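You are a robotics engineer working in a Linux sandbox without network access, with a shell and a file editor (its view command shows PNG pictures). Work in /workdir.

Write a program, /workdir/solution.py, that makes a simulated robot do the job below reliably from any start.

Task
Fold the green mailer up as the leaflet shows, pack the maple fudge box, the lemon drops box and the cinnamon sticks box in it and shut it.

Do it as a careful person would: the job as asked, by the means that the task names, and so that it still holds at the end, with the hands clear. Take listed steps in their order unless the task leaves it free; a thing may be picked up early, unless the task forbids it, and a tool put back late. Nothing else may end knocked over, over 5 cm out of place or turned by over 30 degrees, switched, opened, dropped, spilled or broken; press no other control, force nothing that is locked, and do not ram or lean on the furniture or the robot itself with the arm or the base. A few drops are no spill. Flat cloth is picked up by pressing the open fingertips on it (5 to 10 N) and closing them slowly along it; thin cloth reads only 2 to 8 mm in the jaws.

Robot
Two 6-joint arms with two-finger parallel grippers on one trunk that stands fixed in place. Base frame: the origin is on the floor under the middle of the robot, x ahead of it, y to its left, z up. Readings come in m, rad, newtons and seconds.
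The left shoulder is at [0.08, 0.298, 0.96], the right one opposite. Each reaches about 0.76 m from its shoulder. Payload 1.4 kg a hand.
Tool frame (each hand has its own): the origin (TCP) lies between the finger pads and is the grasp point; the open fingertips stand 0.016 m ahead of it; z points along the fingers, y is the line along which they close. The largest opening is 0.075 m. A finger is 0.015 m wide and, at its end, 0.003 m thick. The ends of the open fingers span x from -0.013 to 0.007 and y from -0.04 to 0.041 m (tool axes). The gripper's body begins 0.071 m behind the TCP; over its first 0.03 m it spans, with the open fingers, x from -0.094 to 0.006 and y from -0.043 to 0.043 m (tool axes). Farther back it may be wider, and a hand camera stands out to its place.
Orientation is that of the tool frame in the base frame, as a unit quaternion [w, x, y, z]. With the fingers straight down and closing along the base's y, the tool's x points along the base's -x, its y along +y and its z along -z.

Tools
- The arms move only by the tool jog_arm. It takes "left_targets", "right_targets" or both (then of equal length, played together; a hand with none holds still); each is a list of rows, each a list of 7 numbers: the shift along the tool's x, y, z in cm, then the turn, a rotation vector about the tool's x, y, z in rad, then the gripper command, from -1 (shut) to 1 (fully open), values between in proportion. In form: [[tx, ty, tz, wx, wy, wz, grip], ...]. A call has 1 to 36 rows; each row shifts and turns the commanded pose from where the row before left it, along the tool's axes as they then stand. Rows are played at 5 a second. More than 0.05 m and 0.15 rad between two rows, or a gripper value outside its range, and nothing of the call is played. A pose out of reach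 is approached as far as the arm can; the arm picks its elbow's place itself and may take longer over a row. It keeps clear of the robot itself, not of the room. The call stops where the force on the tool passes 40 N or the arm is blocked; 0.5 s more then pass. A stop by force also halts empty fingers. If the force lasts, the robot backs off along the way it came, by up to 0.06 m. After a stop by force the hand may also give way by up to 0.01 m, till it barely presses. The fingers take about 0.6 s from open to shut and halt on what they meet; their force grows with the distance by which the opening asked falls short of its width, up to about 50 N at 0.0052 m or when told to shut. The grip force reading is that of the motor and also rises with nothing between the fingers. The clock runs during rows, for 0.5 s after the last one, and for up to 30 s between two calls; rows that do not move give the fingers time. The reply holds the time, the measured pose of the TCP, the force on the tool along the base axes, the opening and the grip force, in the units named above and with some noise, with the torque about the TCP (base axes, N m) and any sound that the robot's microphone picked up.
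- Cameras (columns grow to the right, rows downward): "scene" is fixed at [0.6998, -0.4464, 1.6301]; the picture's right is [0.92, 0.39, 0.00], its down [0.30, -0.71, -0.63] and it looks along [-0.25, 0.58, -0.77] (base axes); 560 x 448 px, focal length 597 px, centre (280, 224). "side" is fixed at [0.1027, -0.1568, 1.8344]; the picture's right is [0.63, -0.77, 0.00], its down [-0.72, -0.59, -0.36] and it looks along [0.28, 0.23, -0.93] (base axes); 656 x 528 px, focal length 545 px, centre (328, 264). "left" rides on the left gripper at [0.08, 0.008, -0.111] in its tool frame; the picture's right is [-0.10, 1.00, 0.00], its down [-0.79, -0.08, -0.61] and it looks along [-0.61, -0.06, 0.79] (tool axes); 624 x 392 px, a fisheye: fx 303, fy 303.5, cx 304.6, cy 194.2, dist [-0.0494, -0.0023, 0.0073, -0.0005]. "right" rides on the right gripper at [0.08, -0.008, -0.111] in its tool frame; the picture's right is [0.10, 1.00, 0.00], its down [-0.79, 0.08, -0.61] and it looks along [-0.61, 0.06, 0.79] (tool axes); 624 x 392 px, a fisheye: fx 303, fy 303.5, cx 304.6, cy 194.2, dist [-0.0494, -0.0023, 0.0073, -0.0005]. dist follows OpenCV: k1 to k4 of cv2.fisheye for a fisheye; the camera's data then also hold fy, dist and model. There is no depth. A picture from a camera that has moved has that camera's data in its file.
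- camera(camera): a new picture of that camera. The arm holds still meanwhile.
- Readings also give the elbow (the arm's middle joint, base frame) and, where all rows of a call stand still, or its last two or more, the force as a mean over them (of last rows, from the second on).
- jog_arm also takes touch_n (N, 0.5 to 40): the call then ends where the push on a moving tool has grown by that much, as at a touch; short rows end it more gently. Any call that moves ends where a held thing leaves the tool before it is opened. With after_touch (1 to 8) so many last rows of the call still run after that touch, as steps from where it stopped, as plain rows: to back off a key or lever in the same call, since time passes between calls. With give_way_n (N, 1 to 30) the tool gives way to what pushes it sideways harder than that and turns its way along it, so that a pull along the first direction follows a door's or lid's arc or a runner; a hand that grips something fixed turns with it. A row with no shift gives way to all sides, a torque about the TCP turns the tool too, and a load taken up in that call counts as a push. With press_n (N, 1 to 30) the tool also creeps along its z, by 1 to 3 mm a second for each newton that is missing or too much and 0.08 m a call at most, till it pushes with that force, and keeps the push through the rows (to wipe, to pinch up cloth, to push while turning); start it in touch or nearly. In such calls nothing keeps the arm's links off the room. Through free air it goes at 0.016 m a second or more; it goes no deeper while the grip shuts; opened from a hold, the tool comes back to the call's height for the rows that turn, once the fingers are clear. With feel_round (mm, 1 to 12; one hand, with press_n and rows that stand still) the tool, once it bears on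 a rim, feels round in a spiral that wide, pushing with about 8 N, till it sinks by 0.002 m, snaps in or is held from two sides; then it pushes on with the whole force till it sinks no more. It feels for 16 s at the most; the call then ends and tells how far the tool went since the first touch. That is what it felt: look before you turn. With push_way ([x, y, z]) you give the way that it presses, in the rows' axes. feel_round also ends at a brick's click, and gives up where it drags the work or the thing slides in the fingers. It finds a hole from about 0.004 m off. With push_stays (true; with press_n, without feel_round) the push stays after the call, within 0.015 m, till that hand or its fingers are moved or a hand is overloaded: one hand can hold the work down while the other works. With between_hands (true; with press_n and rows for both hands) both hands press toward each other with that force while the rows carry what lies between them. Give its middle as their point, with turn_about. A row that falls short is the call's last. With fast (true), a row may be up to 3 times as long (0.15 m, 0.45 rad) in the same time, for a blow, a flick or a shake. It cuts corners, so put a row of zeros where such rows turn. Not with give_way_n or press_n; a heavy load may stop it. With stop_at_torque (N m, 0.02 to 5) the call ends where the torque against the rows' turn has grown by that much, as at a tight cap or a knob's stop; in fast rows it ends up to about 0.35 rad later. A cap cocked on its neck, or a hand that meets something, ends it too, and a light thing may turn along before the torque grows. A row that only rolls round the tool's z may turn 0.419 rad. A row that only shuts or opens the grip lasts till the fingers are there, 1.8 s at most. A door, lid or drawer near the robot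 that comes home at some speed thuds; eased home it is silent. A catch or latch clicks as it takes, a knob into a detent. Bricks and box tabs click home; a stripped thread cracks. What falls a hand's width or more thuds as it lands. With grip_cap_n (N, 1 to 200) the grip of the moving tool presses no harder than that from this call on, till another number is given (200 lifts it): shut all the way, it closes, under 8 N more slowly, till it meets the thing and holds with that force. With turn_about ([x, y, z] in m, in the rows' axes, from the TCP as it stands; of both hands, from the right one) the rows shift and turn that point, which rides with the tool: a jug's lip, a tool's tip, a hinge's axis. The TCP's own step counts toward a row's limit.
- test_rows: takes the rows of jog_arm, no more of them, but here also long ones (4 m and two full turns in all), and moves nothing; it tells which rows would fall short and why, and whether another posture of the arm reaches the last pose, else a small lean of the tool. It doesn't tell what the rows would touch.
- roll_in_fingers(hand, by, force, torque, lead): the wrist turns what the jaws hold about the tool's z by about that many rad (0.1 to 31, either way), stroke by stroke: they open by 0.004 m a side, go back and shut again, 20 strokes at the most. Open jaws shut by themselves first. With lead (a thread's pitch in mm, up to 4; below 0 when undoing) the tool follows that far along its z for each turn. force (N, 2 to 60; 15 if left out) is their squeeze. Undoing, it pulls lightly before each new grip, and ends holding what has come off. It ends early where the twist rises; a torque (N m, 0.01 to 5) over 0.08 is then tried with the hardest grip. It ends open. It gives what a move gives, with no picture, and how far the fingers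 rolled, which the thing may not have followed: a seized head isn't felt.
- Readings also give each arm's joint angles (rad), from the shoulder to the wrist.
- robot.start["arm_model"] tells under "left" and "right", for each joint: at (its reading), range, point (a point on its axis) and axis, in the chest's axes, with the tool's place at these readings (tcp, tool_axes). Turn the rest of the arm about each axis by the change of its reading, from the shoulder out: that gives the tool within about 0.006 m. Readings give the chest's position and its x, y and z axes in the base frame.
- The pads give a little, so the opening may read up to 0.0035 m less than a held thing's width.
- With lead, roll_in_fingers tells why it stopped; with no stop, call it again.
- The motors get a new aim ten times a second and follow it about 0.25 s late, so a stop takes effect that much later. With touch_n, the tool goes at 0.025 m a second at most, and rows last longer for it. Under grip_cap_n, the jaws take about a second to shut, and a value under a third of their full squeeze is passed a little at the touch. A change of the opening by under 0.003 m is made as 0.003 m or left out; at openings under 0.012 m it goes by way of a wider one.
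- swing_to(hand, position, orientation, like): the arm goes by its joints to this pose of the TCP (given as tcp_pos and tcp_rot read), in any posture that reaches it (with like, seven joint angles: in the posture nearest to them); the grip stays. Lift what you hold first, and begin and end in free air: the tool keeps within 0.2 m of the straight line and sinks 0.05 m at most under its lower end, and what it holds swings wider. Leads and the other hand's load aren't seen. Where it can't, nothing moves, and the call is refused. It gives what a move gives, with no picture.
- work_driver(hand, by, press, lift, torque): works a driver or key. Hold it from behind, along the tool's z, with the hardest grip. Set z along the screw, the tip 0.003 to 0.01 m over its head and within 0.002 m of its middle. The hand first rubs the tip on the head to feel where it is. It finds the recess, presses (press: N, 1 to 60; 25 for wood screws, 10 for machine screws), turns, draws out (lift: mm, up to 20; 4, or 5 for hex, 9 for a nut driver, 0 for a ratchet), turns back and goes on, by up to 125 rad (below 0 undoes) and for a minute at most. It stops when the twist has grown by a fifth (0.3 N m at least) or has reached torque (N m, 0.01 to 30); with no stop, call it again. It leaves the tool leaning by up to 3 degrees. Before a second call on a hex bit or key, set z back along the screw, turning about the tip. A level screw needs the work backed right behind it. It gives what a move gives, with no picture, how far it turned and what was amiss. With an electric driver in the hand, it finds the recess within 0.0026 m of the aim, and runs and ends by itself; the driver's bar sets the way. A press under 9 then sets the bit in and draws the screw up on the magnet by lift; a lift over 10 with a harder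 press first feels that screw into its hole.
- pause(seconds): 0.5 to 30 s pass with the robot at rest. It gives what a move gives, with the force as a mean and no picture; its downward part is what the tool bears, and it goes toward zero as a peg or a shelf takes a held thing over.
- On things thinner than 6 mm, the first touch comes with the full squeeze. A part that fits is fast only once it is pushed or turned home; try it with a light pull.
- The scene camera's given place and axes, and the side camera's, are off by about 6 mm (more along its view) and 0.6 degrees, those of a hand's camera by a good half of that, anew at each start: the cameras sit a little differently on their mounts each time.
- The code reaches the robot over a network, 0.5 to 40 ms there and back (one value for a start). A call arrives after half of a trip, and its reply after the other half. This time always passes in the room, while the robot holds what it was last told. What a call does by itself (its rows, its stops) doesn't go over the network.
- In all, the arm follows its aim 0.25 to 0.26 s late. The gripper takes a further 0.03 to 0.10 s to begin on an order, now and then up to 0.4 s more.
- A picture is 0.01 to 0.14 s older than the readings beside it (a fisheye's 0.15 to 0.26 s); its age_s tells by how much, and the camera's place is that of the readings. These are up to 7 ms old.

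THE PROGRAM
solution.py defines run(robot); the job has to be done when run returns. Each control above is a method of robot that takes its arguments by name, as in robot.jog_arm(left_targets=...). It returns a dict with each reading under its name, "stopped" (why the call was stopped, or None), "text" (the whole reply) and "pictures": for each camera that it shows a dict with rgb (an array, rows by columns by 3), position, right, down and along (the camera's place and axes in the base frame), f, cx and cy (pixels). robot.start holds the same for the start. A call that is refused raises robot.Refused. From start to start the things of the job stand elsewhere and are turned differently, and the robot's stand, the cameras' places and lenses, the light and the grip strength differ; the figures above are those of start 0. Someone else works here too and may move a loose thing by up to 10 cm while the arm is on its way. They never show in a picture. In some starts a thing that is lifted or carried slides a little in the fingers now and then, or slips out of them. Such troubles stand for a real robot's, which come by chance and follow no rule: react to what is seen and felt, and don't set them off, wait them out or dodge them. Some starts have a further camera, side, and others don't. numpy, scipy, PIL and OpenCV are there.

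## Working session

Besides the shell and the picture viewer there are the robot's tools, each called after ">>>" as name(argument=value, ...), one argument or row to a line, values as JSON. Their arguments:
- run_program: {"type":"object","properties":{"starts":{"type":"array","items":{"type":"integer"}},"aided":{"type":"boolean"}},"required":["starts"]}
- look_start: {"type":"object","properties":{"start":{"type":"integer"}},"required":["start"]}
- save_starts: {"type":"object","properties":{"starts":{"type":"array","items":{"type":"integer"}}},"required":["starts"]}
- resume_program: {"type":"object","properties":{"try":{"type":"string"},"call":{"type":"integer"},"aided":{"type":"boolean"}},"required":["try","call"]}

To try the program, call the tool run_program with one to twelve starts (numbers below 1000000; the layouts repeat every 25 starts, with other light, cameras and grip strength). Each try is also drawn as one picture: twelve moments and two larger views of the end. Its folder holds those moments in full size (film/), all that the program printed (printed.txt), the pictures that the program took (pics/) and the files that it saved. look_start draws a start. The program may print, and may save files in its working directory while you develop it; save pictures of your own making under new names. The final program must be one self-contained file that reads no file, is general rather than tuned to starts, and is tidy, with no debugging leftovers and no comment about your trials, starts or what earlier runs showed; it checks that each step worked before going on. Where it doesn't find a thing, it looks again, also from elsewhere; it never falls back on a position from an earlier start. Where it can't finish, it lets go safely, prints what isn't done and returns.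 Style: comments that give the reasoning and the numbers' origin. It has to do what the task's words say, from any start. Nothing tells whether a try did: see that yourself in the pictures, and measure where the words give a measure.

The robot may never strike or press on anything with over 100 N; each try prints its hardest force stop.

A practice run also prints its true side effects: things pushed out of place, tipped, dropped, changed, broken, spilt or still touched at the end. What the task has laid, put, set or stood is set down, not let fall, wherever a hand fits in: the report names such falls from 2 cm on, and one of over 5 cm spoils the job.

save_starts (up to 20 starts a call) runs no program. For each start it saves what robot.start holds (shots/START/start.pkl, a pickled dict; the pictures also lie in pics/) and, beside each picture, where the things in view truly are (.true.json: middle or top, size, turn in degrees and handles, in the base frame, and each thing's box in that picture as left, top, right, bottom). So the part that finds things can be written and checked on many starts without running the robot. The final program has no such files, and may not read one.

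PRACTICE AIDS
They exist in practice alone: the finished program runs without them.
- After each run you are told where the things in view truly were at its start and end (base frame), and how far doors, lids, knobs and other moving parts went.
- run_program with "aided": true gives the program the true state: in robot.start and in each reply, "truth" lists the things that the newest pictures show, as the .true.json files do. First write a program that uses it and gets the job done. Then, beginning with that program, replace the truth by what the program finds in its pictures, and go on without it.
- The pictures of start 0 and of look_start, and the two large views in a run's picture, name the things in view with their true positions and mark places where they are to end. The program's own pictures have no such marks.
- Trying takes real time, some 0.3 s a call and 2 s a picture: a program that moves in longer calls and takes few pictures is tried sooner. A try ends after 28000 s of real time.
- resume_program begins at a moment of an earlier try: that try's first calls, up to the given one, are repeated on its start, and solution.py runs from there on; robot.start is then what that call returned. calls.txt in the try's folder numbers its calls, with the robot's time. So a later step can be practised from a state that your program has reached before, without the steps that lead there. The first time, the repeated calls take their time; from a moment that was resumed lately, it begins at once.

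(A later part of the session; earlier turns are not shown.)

View /workdir/v/s.png

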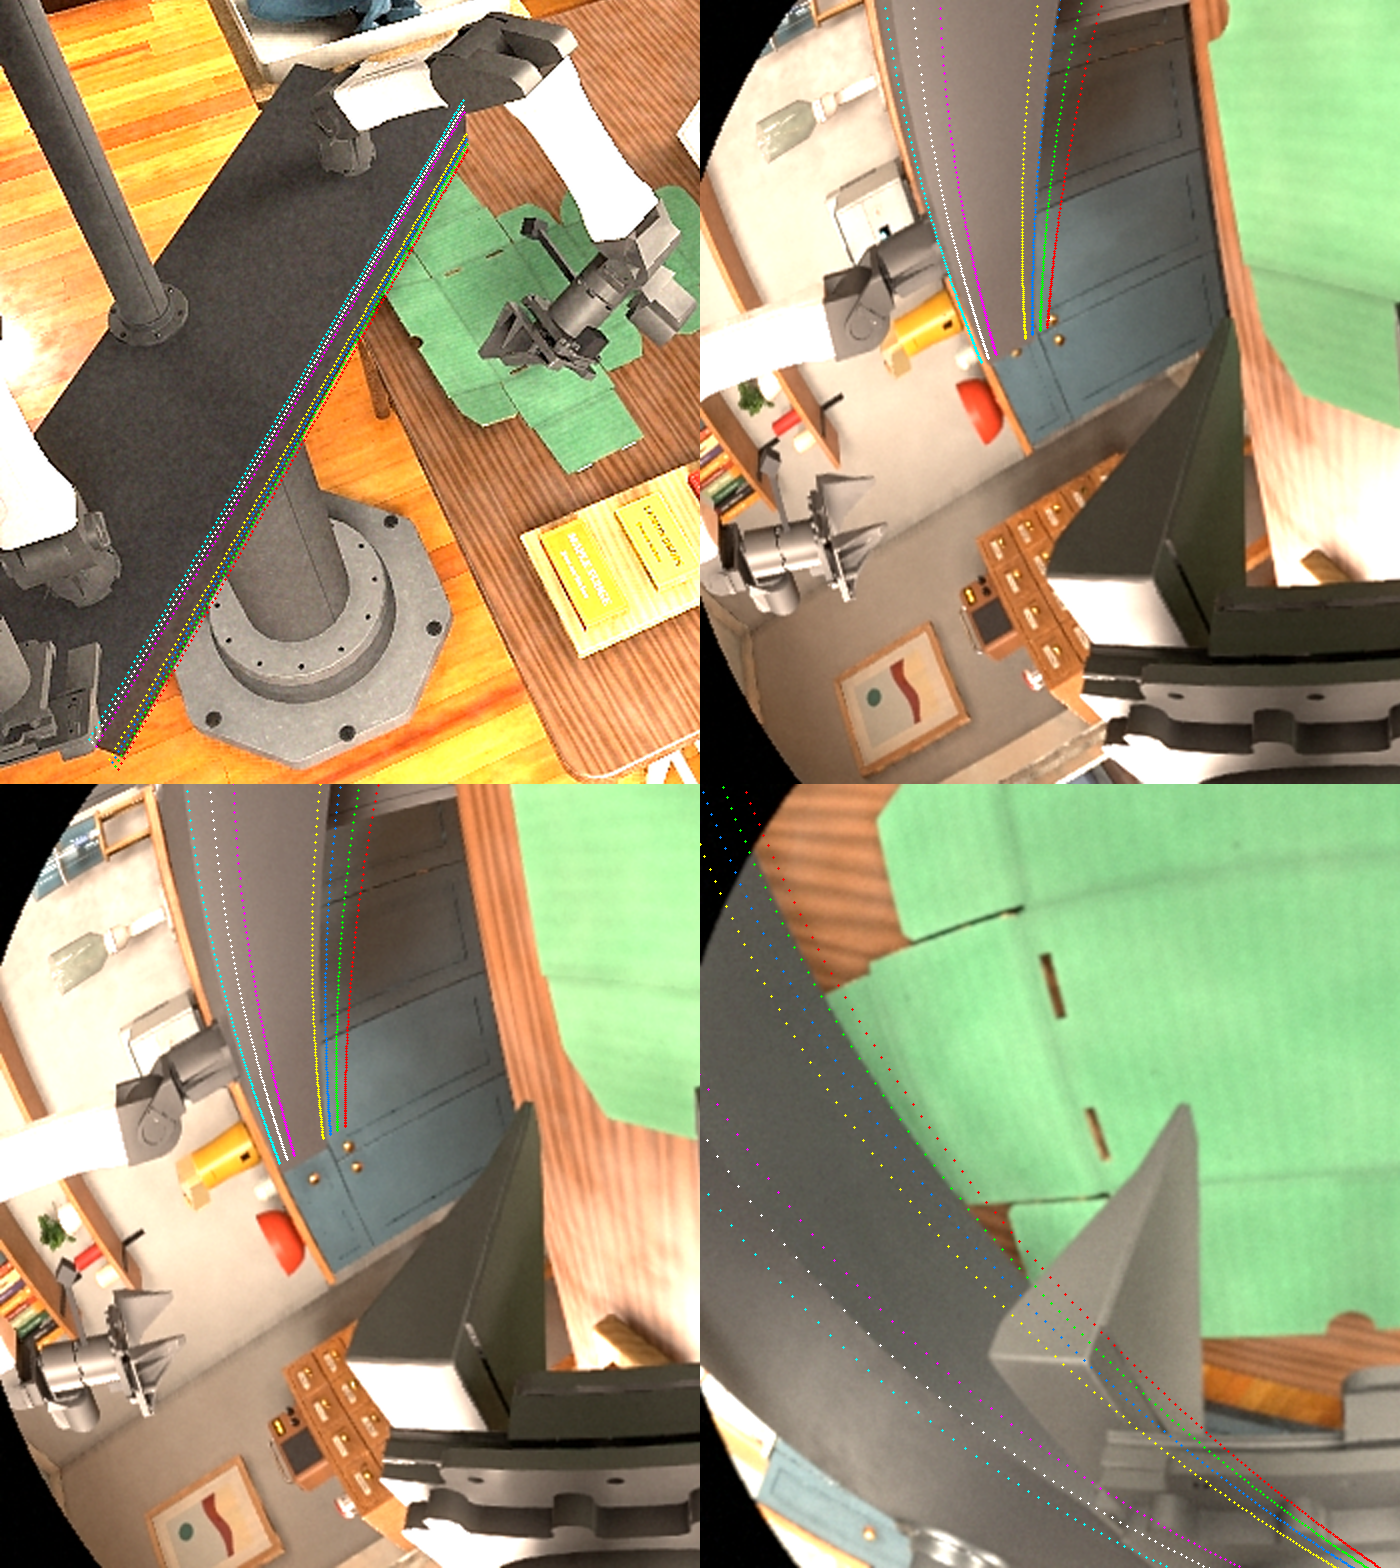

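```bash
cd /workdir && wc -l src/*.py && cat mk.sh && cat ed.py
```

```text
   118 src/a_arm.py
   172 src/b_move.py
    52 src/c_shape.py
   116 src/d_mailer.py
   145 src/dbg.py
   331 src/e_plan.py
   409 src/f_see.py
   125 src/f_things.py
   117 src/g_act.py
   213 src/h_jobs.py
    87 src/i_pack.py
    78 src/j_shut.py
   145 src/k_folds.py
   189 src/l_watch.py
   310 src/m_hands.py
   131 src/n_job.py
  2738 total
# usage: mk.sh exp.py [run:start/ckpt ...]
cd /workdir; cat src/[a-w]_*.py src/dbg.py $1 > solution.py; shift
for s in "$@"; do D=$(python -c "from sheet import rdir;print(rdir('${s%/*}'))"); echo "CK.append('$(base64 -w0 $D/ck_${s#*/}.pkl)')" >> solution.py; echo $(basename $D) $(grep "CKPT ${s#*/} " $D/notes.txt); done
python -c "import ast;ast.parse(open('solution.py').read())"
def sub(f,a,b,n=1):
    f='/workdir/src/'+f+('' if f.endswith('.py') else '.py') if '/' not in f else f
    s=open(f).read(); assert s.count(a)>=1,(f,a); open(f,'w').write(s.replace(a,b) if n==0 else s.replace(a,b,n))
def cut(f,a,b,new):
    "replace from the start of a up to (not including) b; b=None: to the end"
    f='/workdir/src/'+f+('' if f.endswith('.py') else '.py') if '/' not in f else f
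    s=open(f).read(); i=s.index(a); j=len(s) if b is None else s.index(b,i+1); open(f,'w').write(s[:i]+new+s[j:])
```

```bash
cd /workdir && cat src/a_arm.py src/b_move.py
```

```text
import copy
import functools
import itertools
import time

import cv2
import numpy as np
from scipy.ndimage import gaussian_filter, map_coordinates
from scipy.spatial.distance import cdist
from scipy.spatial.transform import Rotation, Slerp

X, Y, Z = np.eye(3)
HANDS = ('left', 'right')
DEG = np.pi / 180


class Failed(Exception):
    """A step that could not be done."""


class Moved(Failed):
    """A thing is not where it was, so the step was not begun."""


class NoPlace(Failed):
    """The arms cannot do a step, wherever the mailer is put."""


def turn(v):
    return cv2.Rodrigues(np.asarray(v, float))[0]


def turn_of(R):
    return Rotation.from_matrix(R).as_rotvec()


def unit(v):
    v = np.asarray(v, float)
    return v / np.linalg.norm(v, axis=-1, keepdims=True)


def dot(a, b):
    return (a * b).sum(-1)


def other(hand):
    return 'left' if hand == 'right' else 'right'


# ---------------------------------------------------------------- the arms
# Link lengths (m) and joint ranges (rad) are those of robot.start["arm_model"].
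# Joints here: azimuth, shoulder, elbow, wrist pitch, wrist lean, roll.
BASE = {'left': np.array([0.06, 0.3, 0.96]), 'right': np.array([0.06, -0.3, 0.96])}
SHOULDER, UPPER, FORE, BEND, WRIST = 0.02, 0.264, 0.2522, 0.24, 0.074
TCP_OFF = np.array([0.044, 0, 0.1663])
Q_LOW = np.array([-2.58, -1.535, 0.30, -1.535, -1.535, -2.059])
Q_HIGH = np.array([2.58, 2.059, 3.054, 1.535, 1.535, 2.059])


def forward(hand, q):
    """TCP, tool axes, and each joint's place and axis, for any stack of joint vectors."""
    q = np.asarray(q, float)
    az, sh, el, pitch, lean, roll = (q[..., i, None] for i in range(6))
    out = np.cos(az) * X + np.sin(az) * Y
    across = np.cos(az) * Y - np.sin(az) * X

    def link(a):
        return np.sin(a) * out + np.cos(a) * Z
    p0 = BASE[hand] + 0 * out
    p1 = p0 + SHOULDER * out
    p2 = p1 + UPPER * link(sh)
    p3 = p2 + FORE * link(sh + el - BEND)
    d, hinge = link(sh + el + pitch), link(sh + el + pitch - np.pi / 2)
    p4 = p3 + WRIST * d
    z = np.cos(lean) * d + np.sin(lean) * across
    x = np.sin(roll) * np.cross(z, hinge) - np.cos(roll) * hinge
    R = np.stack([x, np.cross(z, x), z], -1)
    return (p4 + R @ TCP_OFF, R, np.stack([p0, p1, p2, p3, p4, p4], -2),
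            np.stack([Z + 0 * out, across, across, across, hinge, -z], -2))


def inverse(hand, p, R):
    """Joint vectors for tool poses; out of reach, the elbow falls below its range."""
    x, z = R[..., 0], R[..., 2]
    w = p - R @ TCP_OFF - BASE[hand]
    az = np.arctan2(w[..., 1], w[..., 0])
    out = np.stack([np.cos(az), np.sin(az), 0 * az], -1)
    lean = np.arcsin(np.clip(dot(z, np.cross(Z, out)), -1, 1))
    total = np.arctan2(dot(z, out), z[..., 2]) % (2 * np.pi)
    hinge = np.sin(total)[..., None] * Z - np.cos(total)[..., None] * out
    roll = np.arctan2(dot(x, np.cross(z, hinge)), -dot(x, hinge))
    r = dot(w, out) - WRIST * np.sin(total) - SHOULDER
    h = w[..., 2] - WRIST * np.cos(total)
    bend = np.arccos(np.clip((r * r + h * h - UPPER ** 2 - FORE ** 2) / (2 * UPPER * FORE), -1, 1))
    sh = np.arctan2(r, h) - np.arctan2(FORE * np.sin(bend), UPPER + FORE * np.cos(bend))
    return np.stack([az, sh, bend + BEND, total - sh - bend - BEND, lean, roll], -1)


def jacobian(hand, q):
    p, _, at, axes = forward(hand, q)
    return np.swapaxes(np.concatenate([np.cross(axes, p[..., None, :] - at), axes], -1), -1, -2)


def wrist_lever(hand, q):
    """The longest lever that an upright force at the fingertips has on a wrist joint."""
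    p, R, at, axes = forward(hand, q)
    return np.abs(np.cross(axes, (p + 0.016 * R[..., 2])[..., None, :] - at)[..., 3:, 2]).max(-1)


def joint_room(q):
    return np.minimum(q - Q_LOW, Q_HIGH - q).min(-1)


def tool_axes(along, close):
    """Tool orientation with the fingers along one direction, closing nearest to another."""
    z = unit(along)
    y = unit(close - dot(z, close)[..., None] * z)
    return np.stack([np.cross(y, z), y, z], -1)


# ------------------------------------------------------------------ motion
# Each joint stops short of its aim by a dead band (friction over stiffness), so the
# aim is led by that much in the way the joint moves. A wanted push F is asked for as
# the joint deflection J'F / stiffness, which presses without dragging the tip along.
DEAD_BAND = np.array([7.5, 4, 9.6, 11.5, 12, 11.4]) / 1000    # measured by moving to and fro; it grows
DEAD_BAND_RISE = np.array([0, 53, 20, 66, 200, 0]) / 1000    # by this for each metre of the hand's lever on a joint
PLAY = np.array([2, 0, 0, 6, 6, 9]) / 1000    # a link trails its motor by this much more
SAG = np.array([0, 0.002, 0.005, 0, 0, 0])
STIFFNESS = np.array([80, 80, 80, 10, 10, 10.])
TRIM = np.array([3, 4, 3, 1.8, 1.5, 1.0]) / STIFFNESS    # torques for about 8 N at the fingertips
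FULL_OPEN = 0.075
NO_FORCE = np.zeros(6)    # force, and torque about the TCP


def between(a, b, step, angle, least=1):
    """Poses after a, up to b, along the straight line."""
    w = turn_of(a[1].T @ b[1])
    n = int(max(least, np.ceil(np.linalg.norm(b[0] - a[0]) / step), np.ceil(np.linalg.norm(w) / angle)))
    return [(a[0] + (b[0] - a[0]) * k / n, a[1] @ turn(w * k / n)) for k in range(1, n + 1)]


def most_press(hand, q):
    """The hardest downward push at a posture: an arm that is 0.1 m short of its aim counts as blocked."""
    J = jacobian(hand, q)[:3]
    return 0.075 / np.linalg.norm(J @ (J[2] / STIFFNESS))


def camera_pose(picture):
    axes = np.array([picture[k] for k in ('right', 'down', 'along')]).T
    return np.array(picture['position']), Rotation.from_matrix(axes).as_matrix()


class Arm:
    """What one arm was last told, and what it was meant to do by that."""

    def __init__(self, hand, reading):
        self.hand, self.opening = hand, FULL_OPEN
        self.lost = False    # a row fell short, so the robot's commanded pose may not be the one sent
        self.carried = None    # points of the box in its jaws, in tool axes
        self.error = np.zeros(6)    # true joint angles less those read
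        self.read(reading)
        self.restart()
        if hand in reading.get('pictures', ()):
            (p, R), (eye, axes) = self.pose_read, camera_pose(reading['pictures'][hand])
            self.seat = R.T @ (eye - p), R.T @ axes    # of the hand's camera

    def read(self, reading):
        w, x, y, z = reading[self.hand + '_tcp_rot']
        self.pose_read = (np.array(reading[self.hand + '_tcp_pos']), Rotation.from_quat([x, y, z, w]).as_matrix())
        self.q_read = inverse(self.hand, *self.pose_read)
        self.width = reading[self.hand + '_grip_width']
        self.load = np.array(reading[self.hand + '_contact_force'])

    def restart(self):
        """At the start and after a stop, the robot counts rows from where the tool stands."""
        self.sent, self.aim = self.pose_read, self.q_read
        self.lead, self.trim, self.force = np.zeros(6), np.zeros(6), NO_FORCE
        self.wanted = self.pose()

    def slack(self):
        return PLAY * self.lead

    def joints(self):
        return self.q_read + self.error - self.slack()

    def pose(self):
        return forward(self.hand, self.joints())[:2]

    def correct(self, gain=0.8, most=1.0):
        """Adds what the joints fell short by to their aim: called often, this stiffens the arm up to a limit."""
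        miss = inverse(self.hand, *self.wanted) - self.joints()
        miss[np.abs(miss) < [0.001, 0.001, 0.0015, 0.003, 0.003, 0.006]] = 0    # under 0.5 mm at the fingertips
        limit = TRIM * [most, most, most, 1, 1, 1]    # a wrist that is asked for more counts as blocked
        self.trim = np.clip(self.trim + gain * miss, -limit, limit)
        self.lead += 0.5 * np.abs(np.sign(miss)) * (np.sign(miss) - self.lead)    # half the way only, so as not to overshoot

    def rows(self, p, R, opening, force):
        """The jog rows that bring the tool to a true pose, pushing with a force."""
        q = inverse(self.hand, p, R) - self.error
        aim = q + jacobian(self.hand, q).T @ force / STIFFNESS
        _, axes, at, about = forward(self.hand, q)
        band = DEAD_BAND + DEAD_BAND_RISE * np.abs(np.cross(about, at[4] + 0.04 * axes[:, 2] - at)[:, 2])
        self.lead = np.clip(self.lead + 3 * (aim - self.aim) / band, -1, 1)
        self.aim, self.wanted, self.opening, self.force = aim, (p, R), opening, force
        goal = forward(self.hand, np.clip(aim + self.trim + band * self.lead + self.slack() - SAG, Q_LOW, Q_HIGH))[:2]
        rows = []
        for p1, R1 in between(self.sent, goal, 0.049, 0.149):
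            p0, R0 = self.sent
            rows.append([*(100 * R0.T @ (p1 - p0)).tolist(), *turn_of(R0.T @ R1).tolist(),
                         float(np.clip(2 * opening / FULL_OPEN - 1, -1, 1))])
            self.sent = p1, R1
        return rows

    def line(self, p=None, R=None, opening=None, force=NO_FORCE, step=0.03, least=1, start=None, evenly=False):
        """Waypoints along a straight line, with the force changing evenly."""
        p0, R0, open0, f0 = start or (*self.wanted, self.opening, self.force)
        poses = between((p0, R0), (p0 if p is None else p, R0 if R is None else R), step, 0.1, least)
        opening = open0 if opening is None else opening
        shares = np.arange(1, len(poses) + 1) / len(poses)
        return [(*pose, open0 + (opening - open0) * (k if evenly else 1), f0 + (force - f0) * k) for k, pose in zip(shares, poses)]


class Body:
    def __init__(self, robot):
        self.robot, self.reply, self.clicks, self.stopped = robot, robot.start, 0, None
        self.arms = {hand: Arm(hand, robot.start) for hand in HANDS}

    def call(self, control, **arguments):
        try:
            self.reply = getattr(self.robot, control)(**arguments)
        except self.robot.Refused as reason:
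            raise Failed(f'{control} was refused ({reason})') from reason
        self.clicks += str(self.reply.get('heard')).count('click')
        for arm in self.arms.values():
            arm.read(self.reply)
        return self.reply

    def wait(self, seconds):
        self.call('pause', seconds=seconds)

    def play(self, paths, **options):
        """Plays waypoints of one or both hands; the shorter list waits at its end."""
        n, self.stopped = max(map(len, paths.values())), None
        rows = {hand: [] for hand in paths}
        for k in range(n):
            new = {hand: self.arms[hand].rows(*path[min(k, len(path) - 1)]) for hand, path in paths.items()}
            for hand, r in new.items():
                rows[hand] += r + [[0.0] * 6 + r[-1][6:]] * (max(map(len, new.values())) - len(r))
        for k in range(0, max(map(len, rows.values())), 36):
            self.call('jog_arm', **{hand + '_targets': r[k:k + 36] for hand, r in rows.items()}, **options)
            for hand in paths:
                self.arms[hand].lost |= any(key.startswith(hand + ' hand out of reach') for key in self.reply)
            self.played(paths)    #D
            if self.reply['stopped']:
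                reason = self.reply['stopped']
                self.resume([hand for hand in HANDS if hand not in paths])
                self.stopped = reason
                return False
            if any(self.arms[hand].lost for hand in paths):
                for hand in paths:
                    if self.arms[hand].lost:
                        self.recover(hand)
                return False
        return True

    def resume(self, resting):
        """A stop takes the push off both arms; a resting hand that held the mailer down presses again."""
        pushes = {hand: (*arm.wanted, arm.opening, arm.force) for hand, arm in self.arms.items() if hand in resting and arm.force.any()}
        for arm in self.arms.values():
            arm.restart()
        for hand, push in pushes.items():
            any(self.move(hand, *push, least=3) for _ in range(3))

    def recover(self, hand):
        """Makes the commanded pose a known one again, by swinging to where the tool is."""
        arm = self.arms[hand]
        try:
            self.call('swing_to', hand=hand, position=self.reply[hand + '_tcp_pos'], orientation=self.reply[hand + '_tcp_rot'],
                      like=self.reply[hand + '_joint angles'])
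        except Failed as trouble:
            print('refused', trouble)    #D
            return    # the arm stays marked, and is tried again before its next way
        arm.restart()
        arm.lost = False

    def move(self, hand, p=None, R=None, opening=None, force=NO_FORCE, step=0.03, least=1, **options):
        return self.play({hand: self.arms[hand].line(p, R, opening, np.asarray(force, float), step, least)}, **options)

    def picture(self, camera):
        return self.robot.camera(camera=camera)['pictures'][camera]
```

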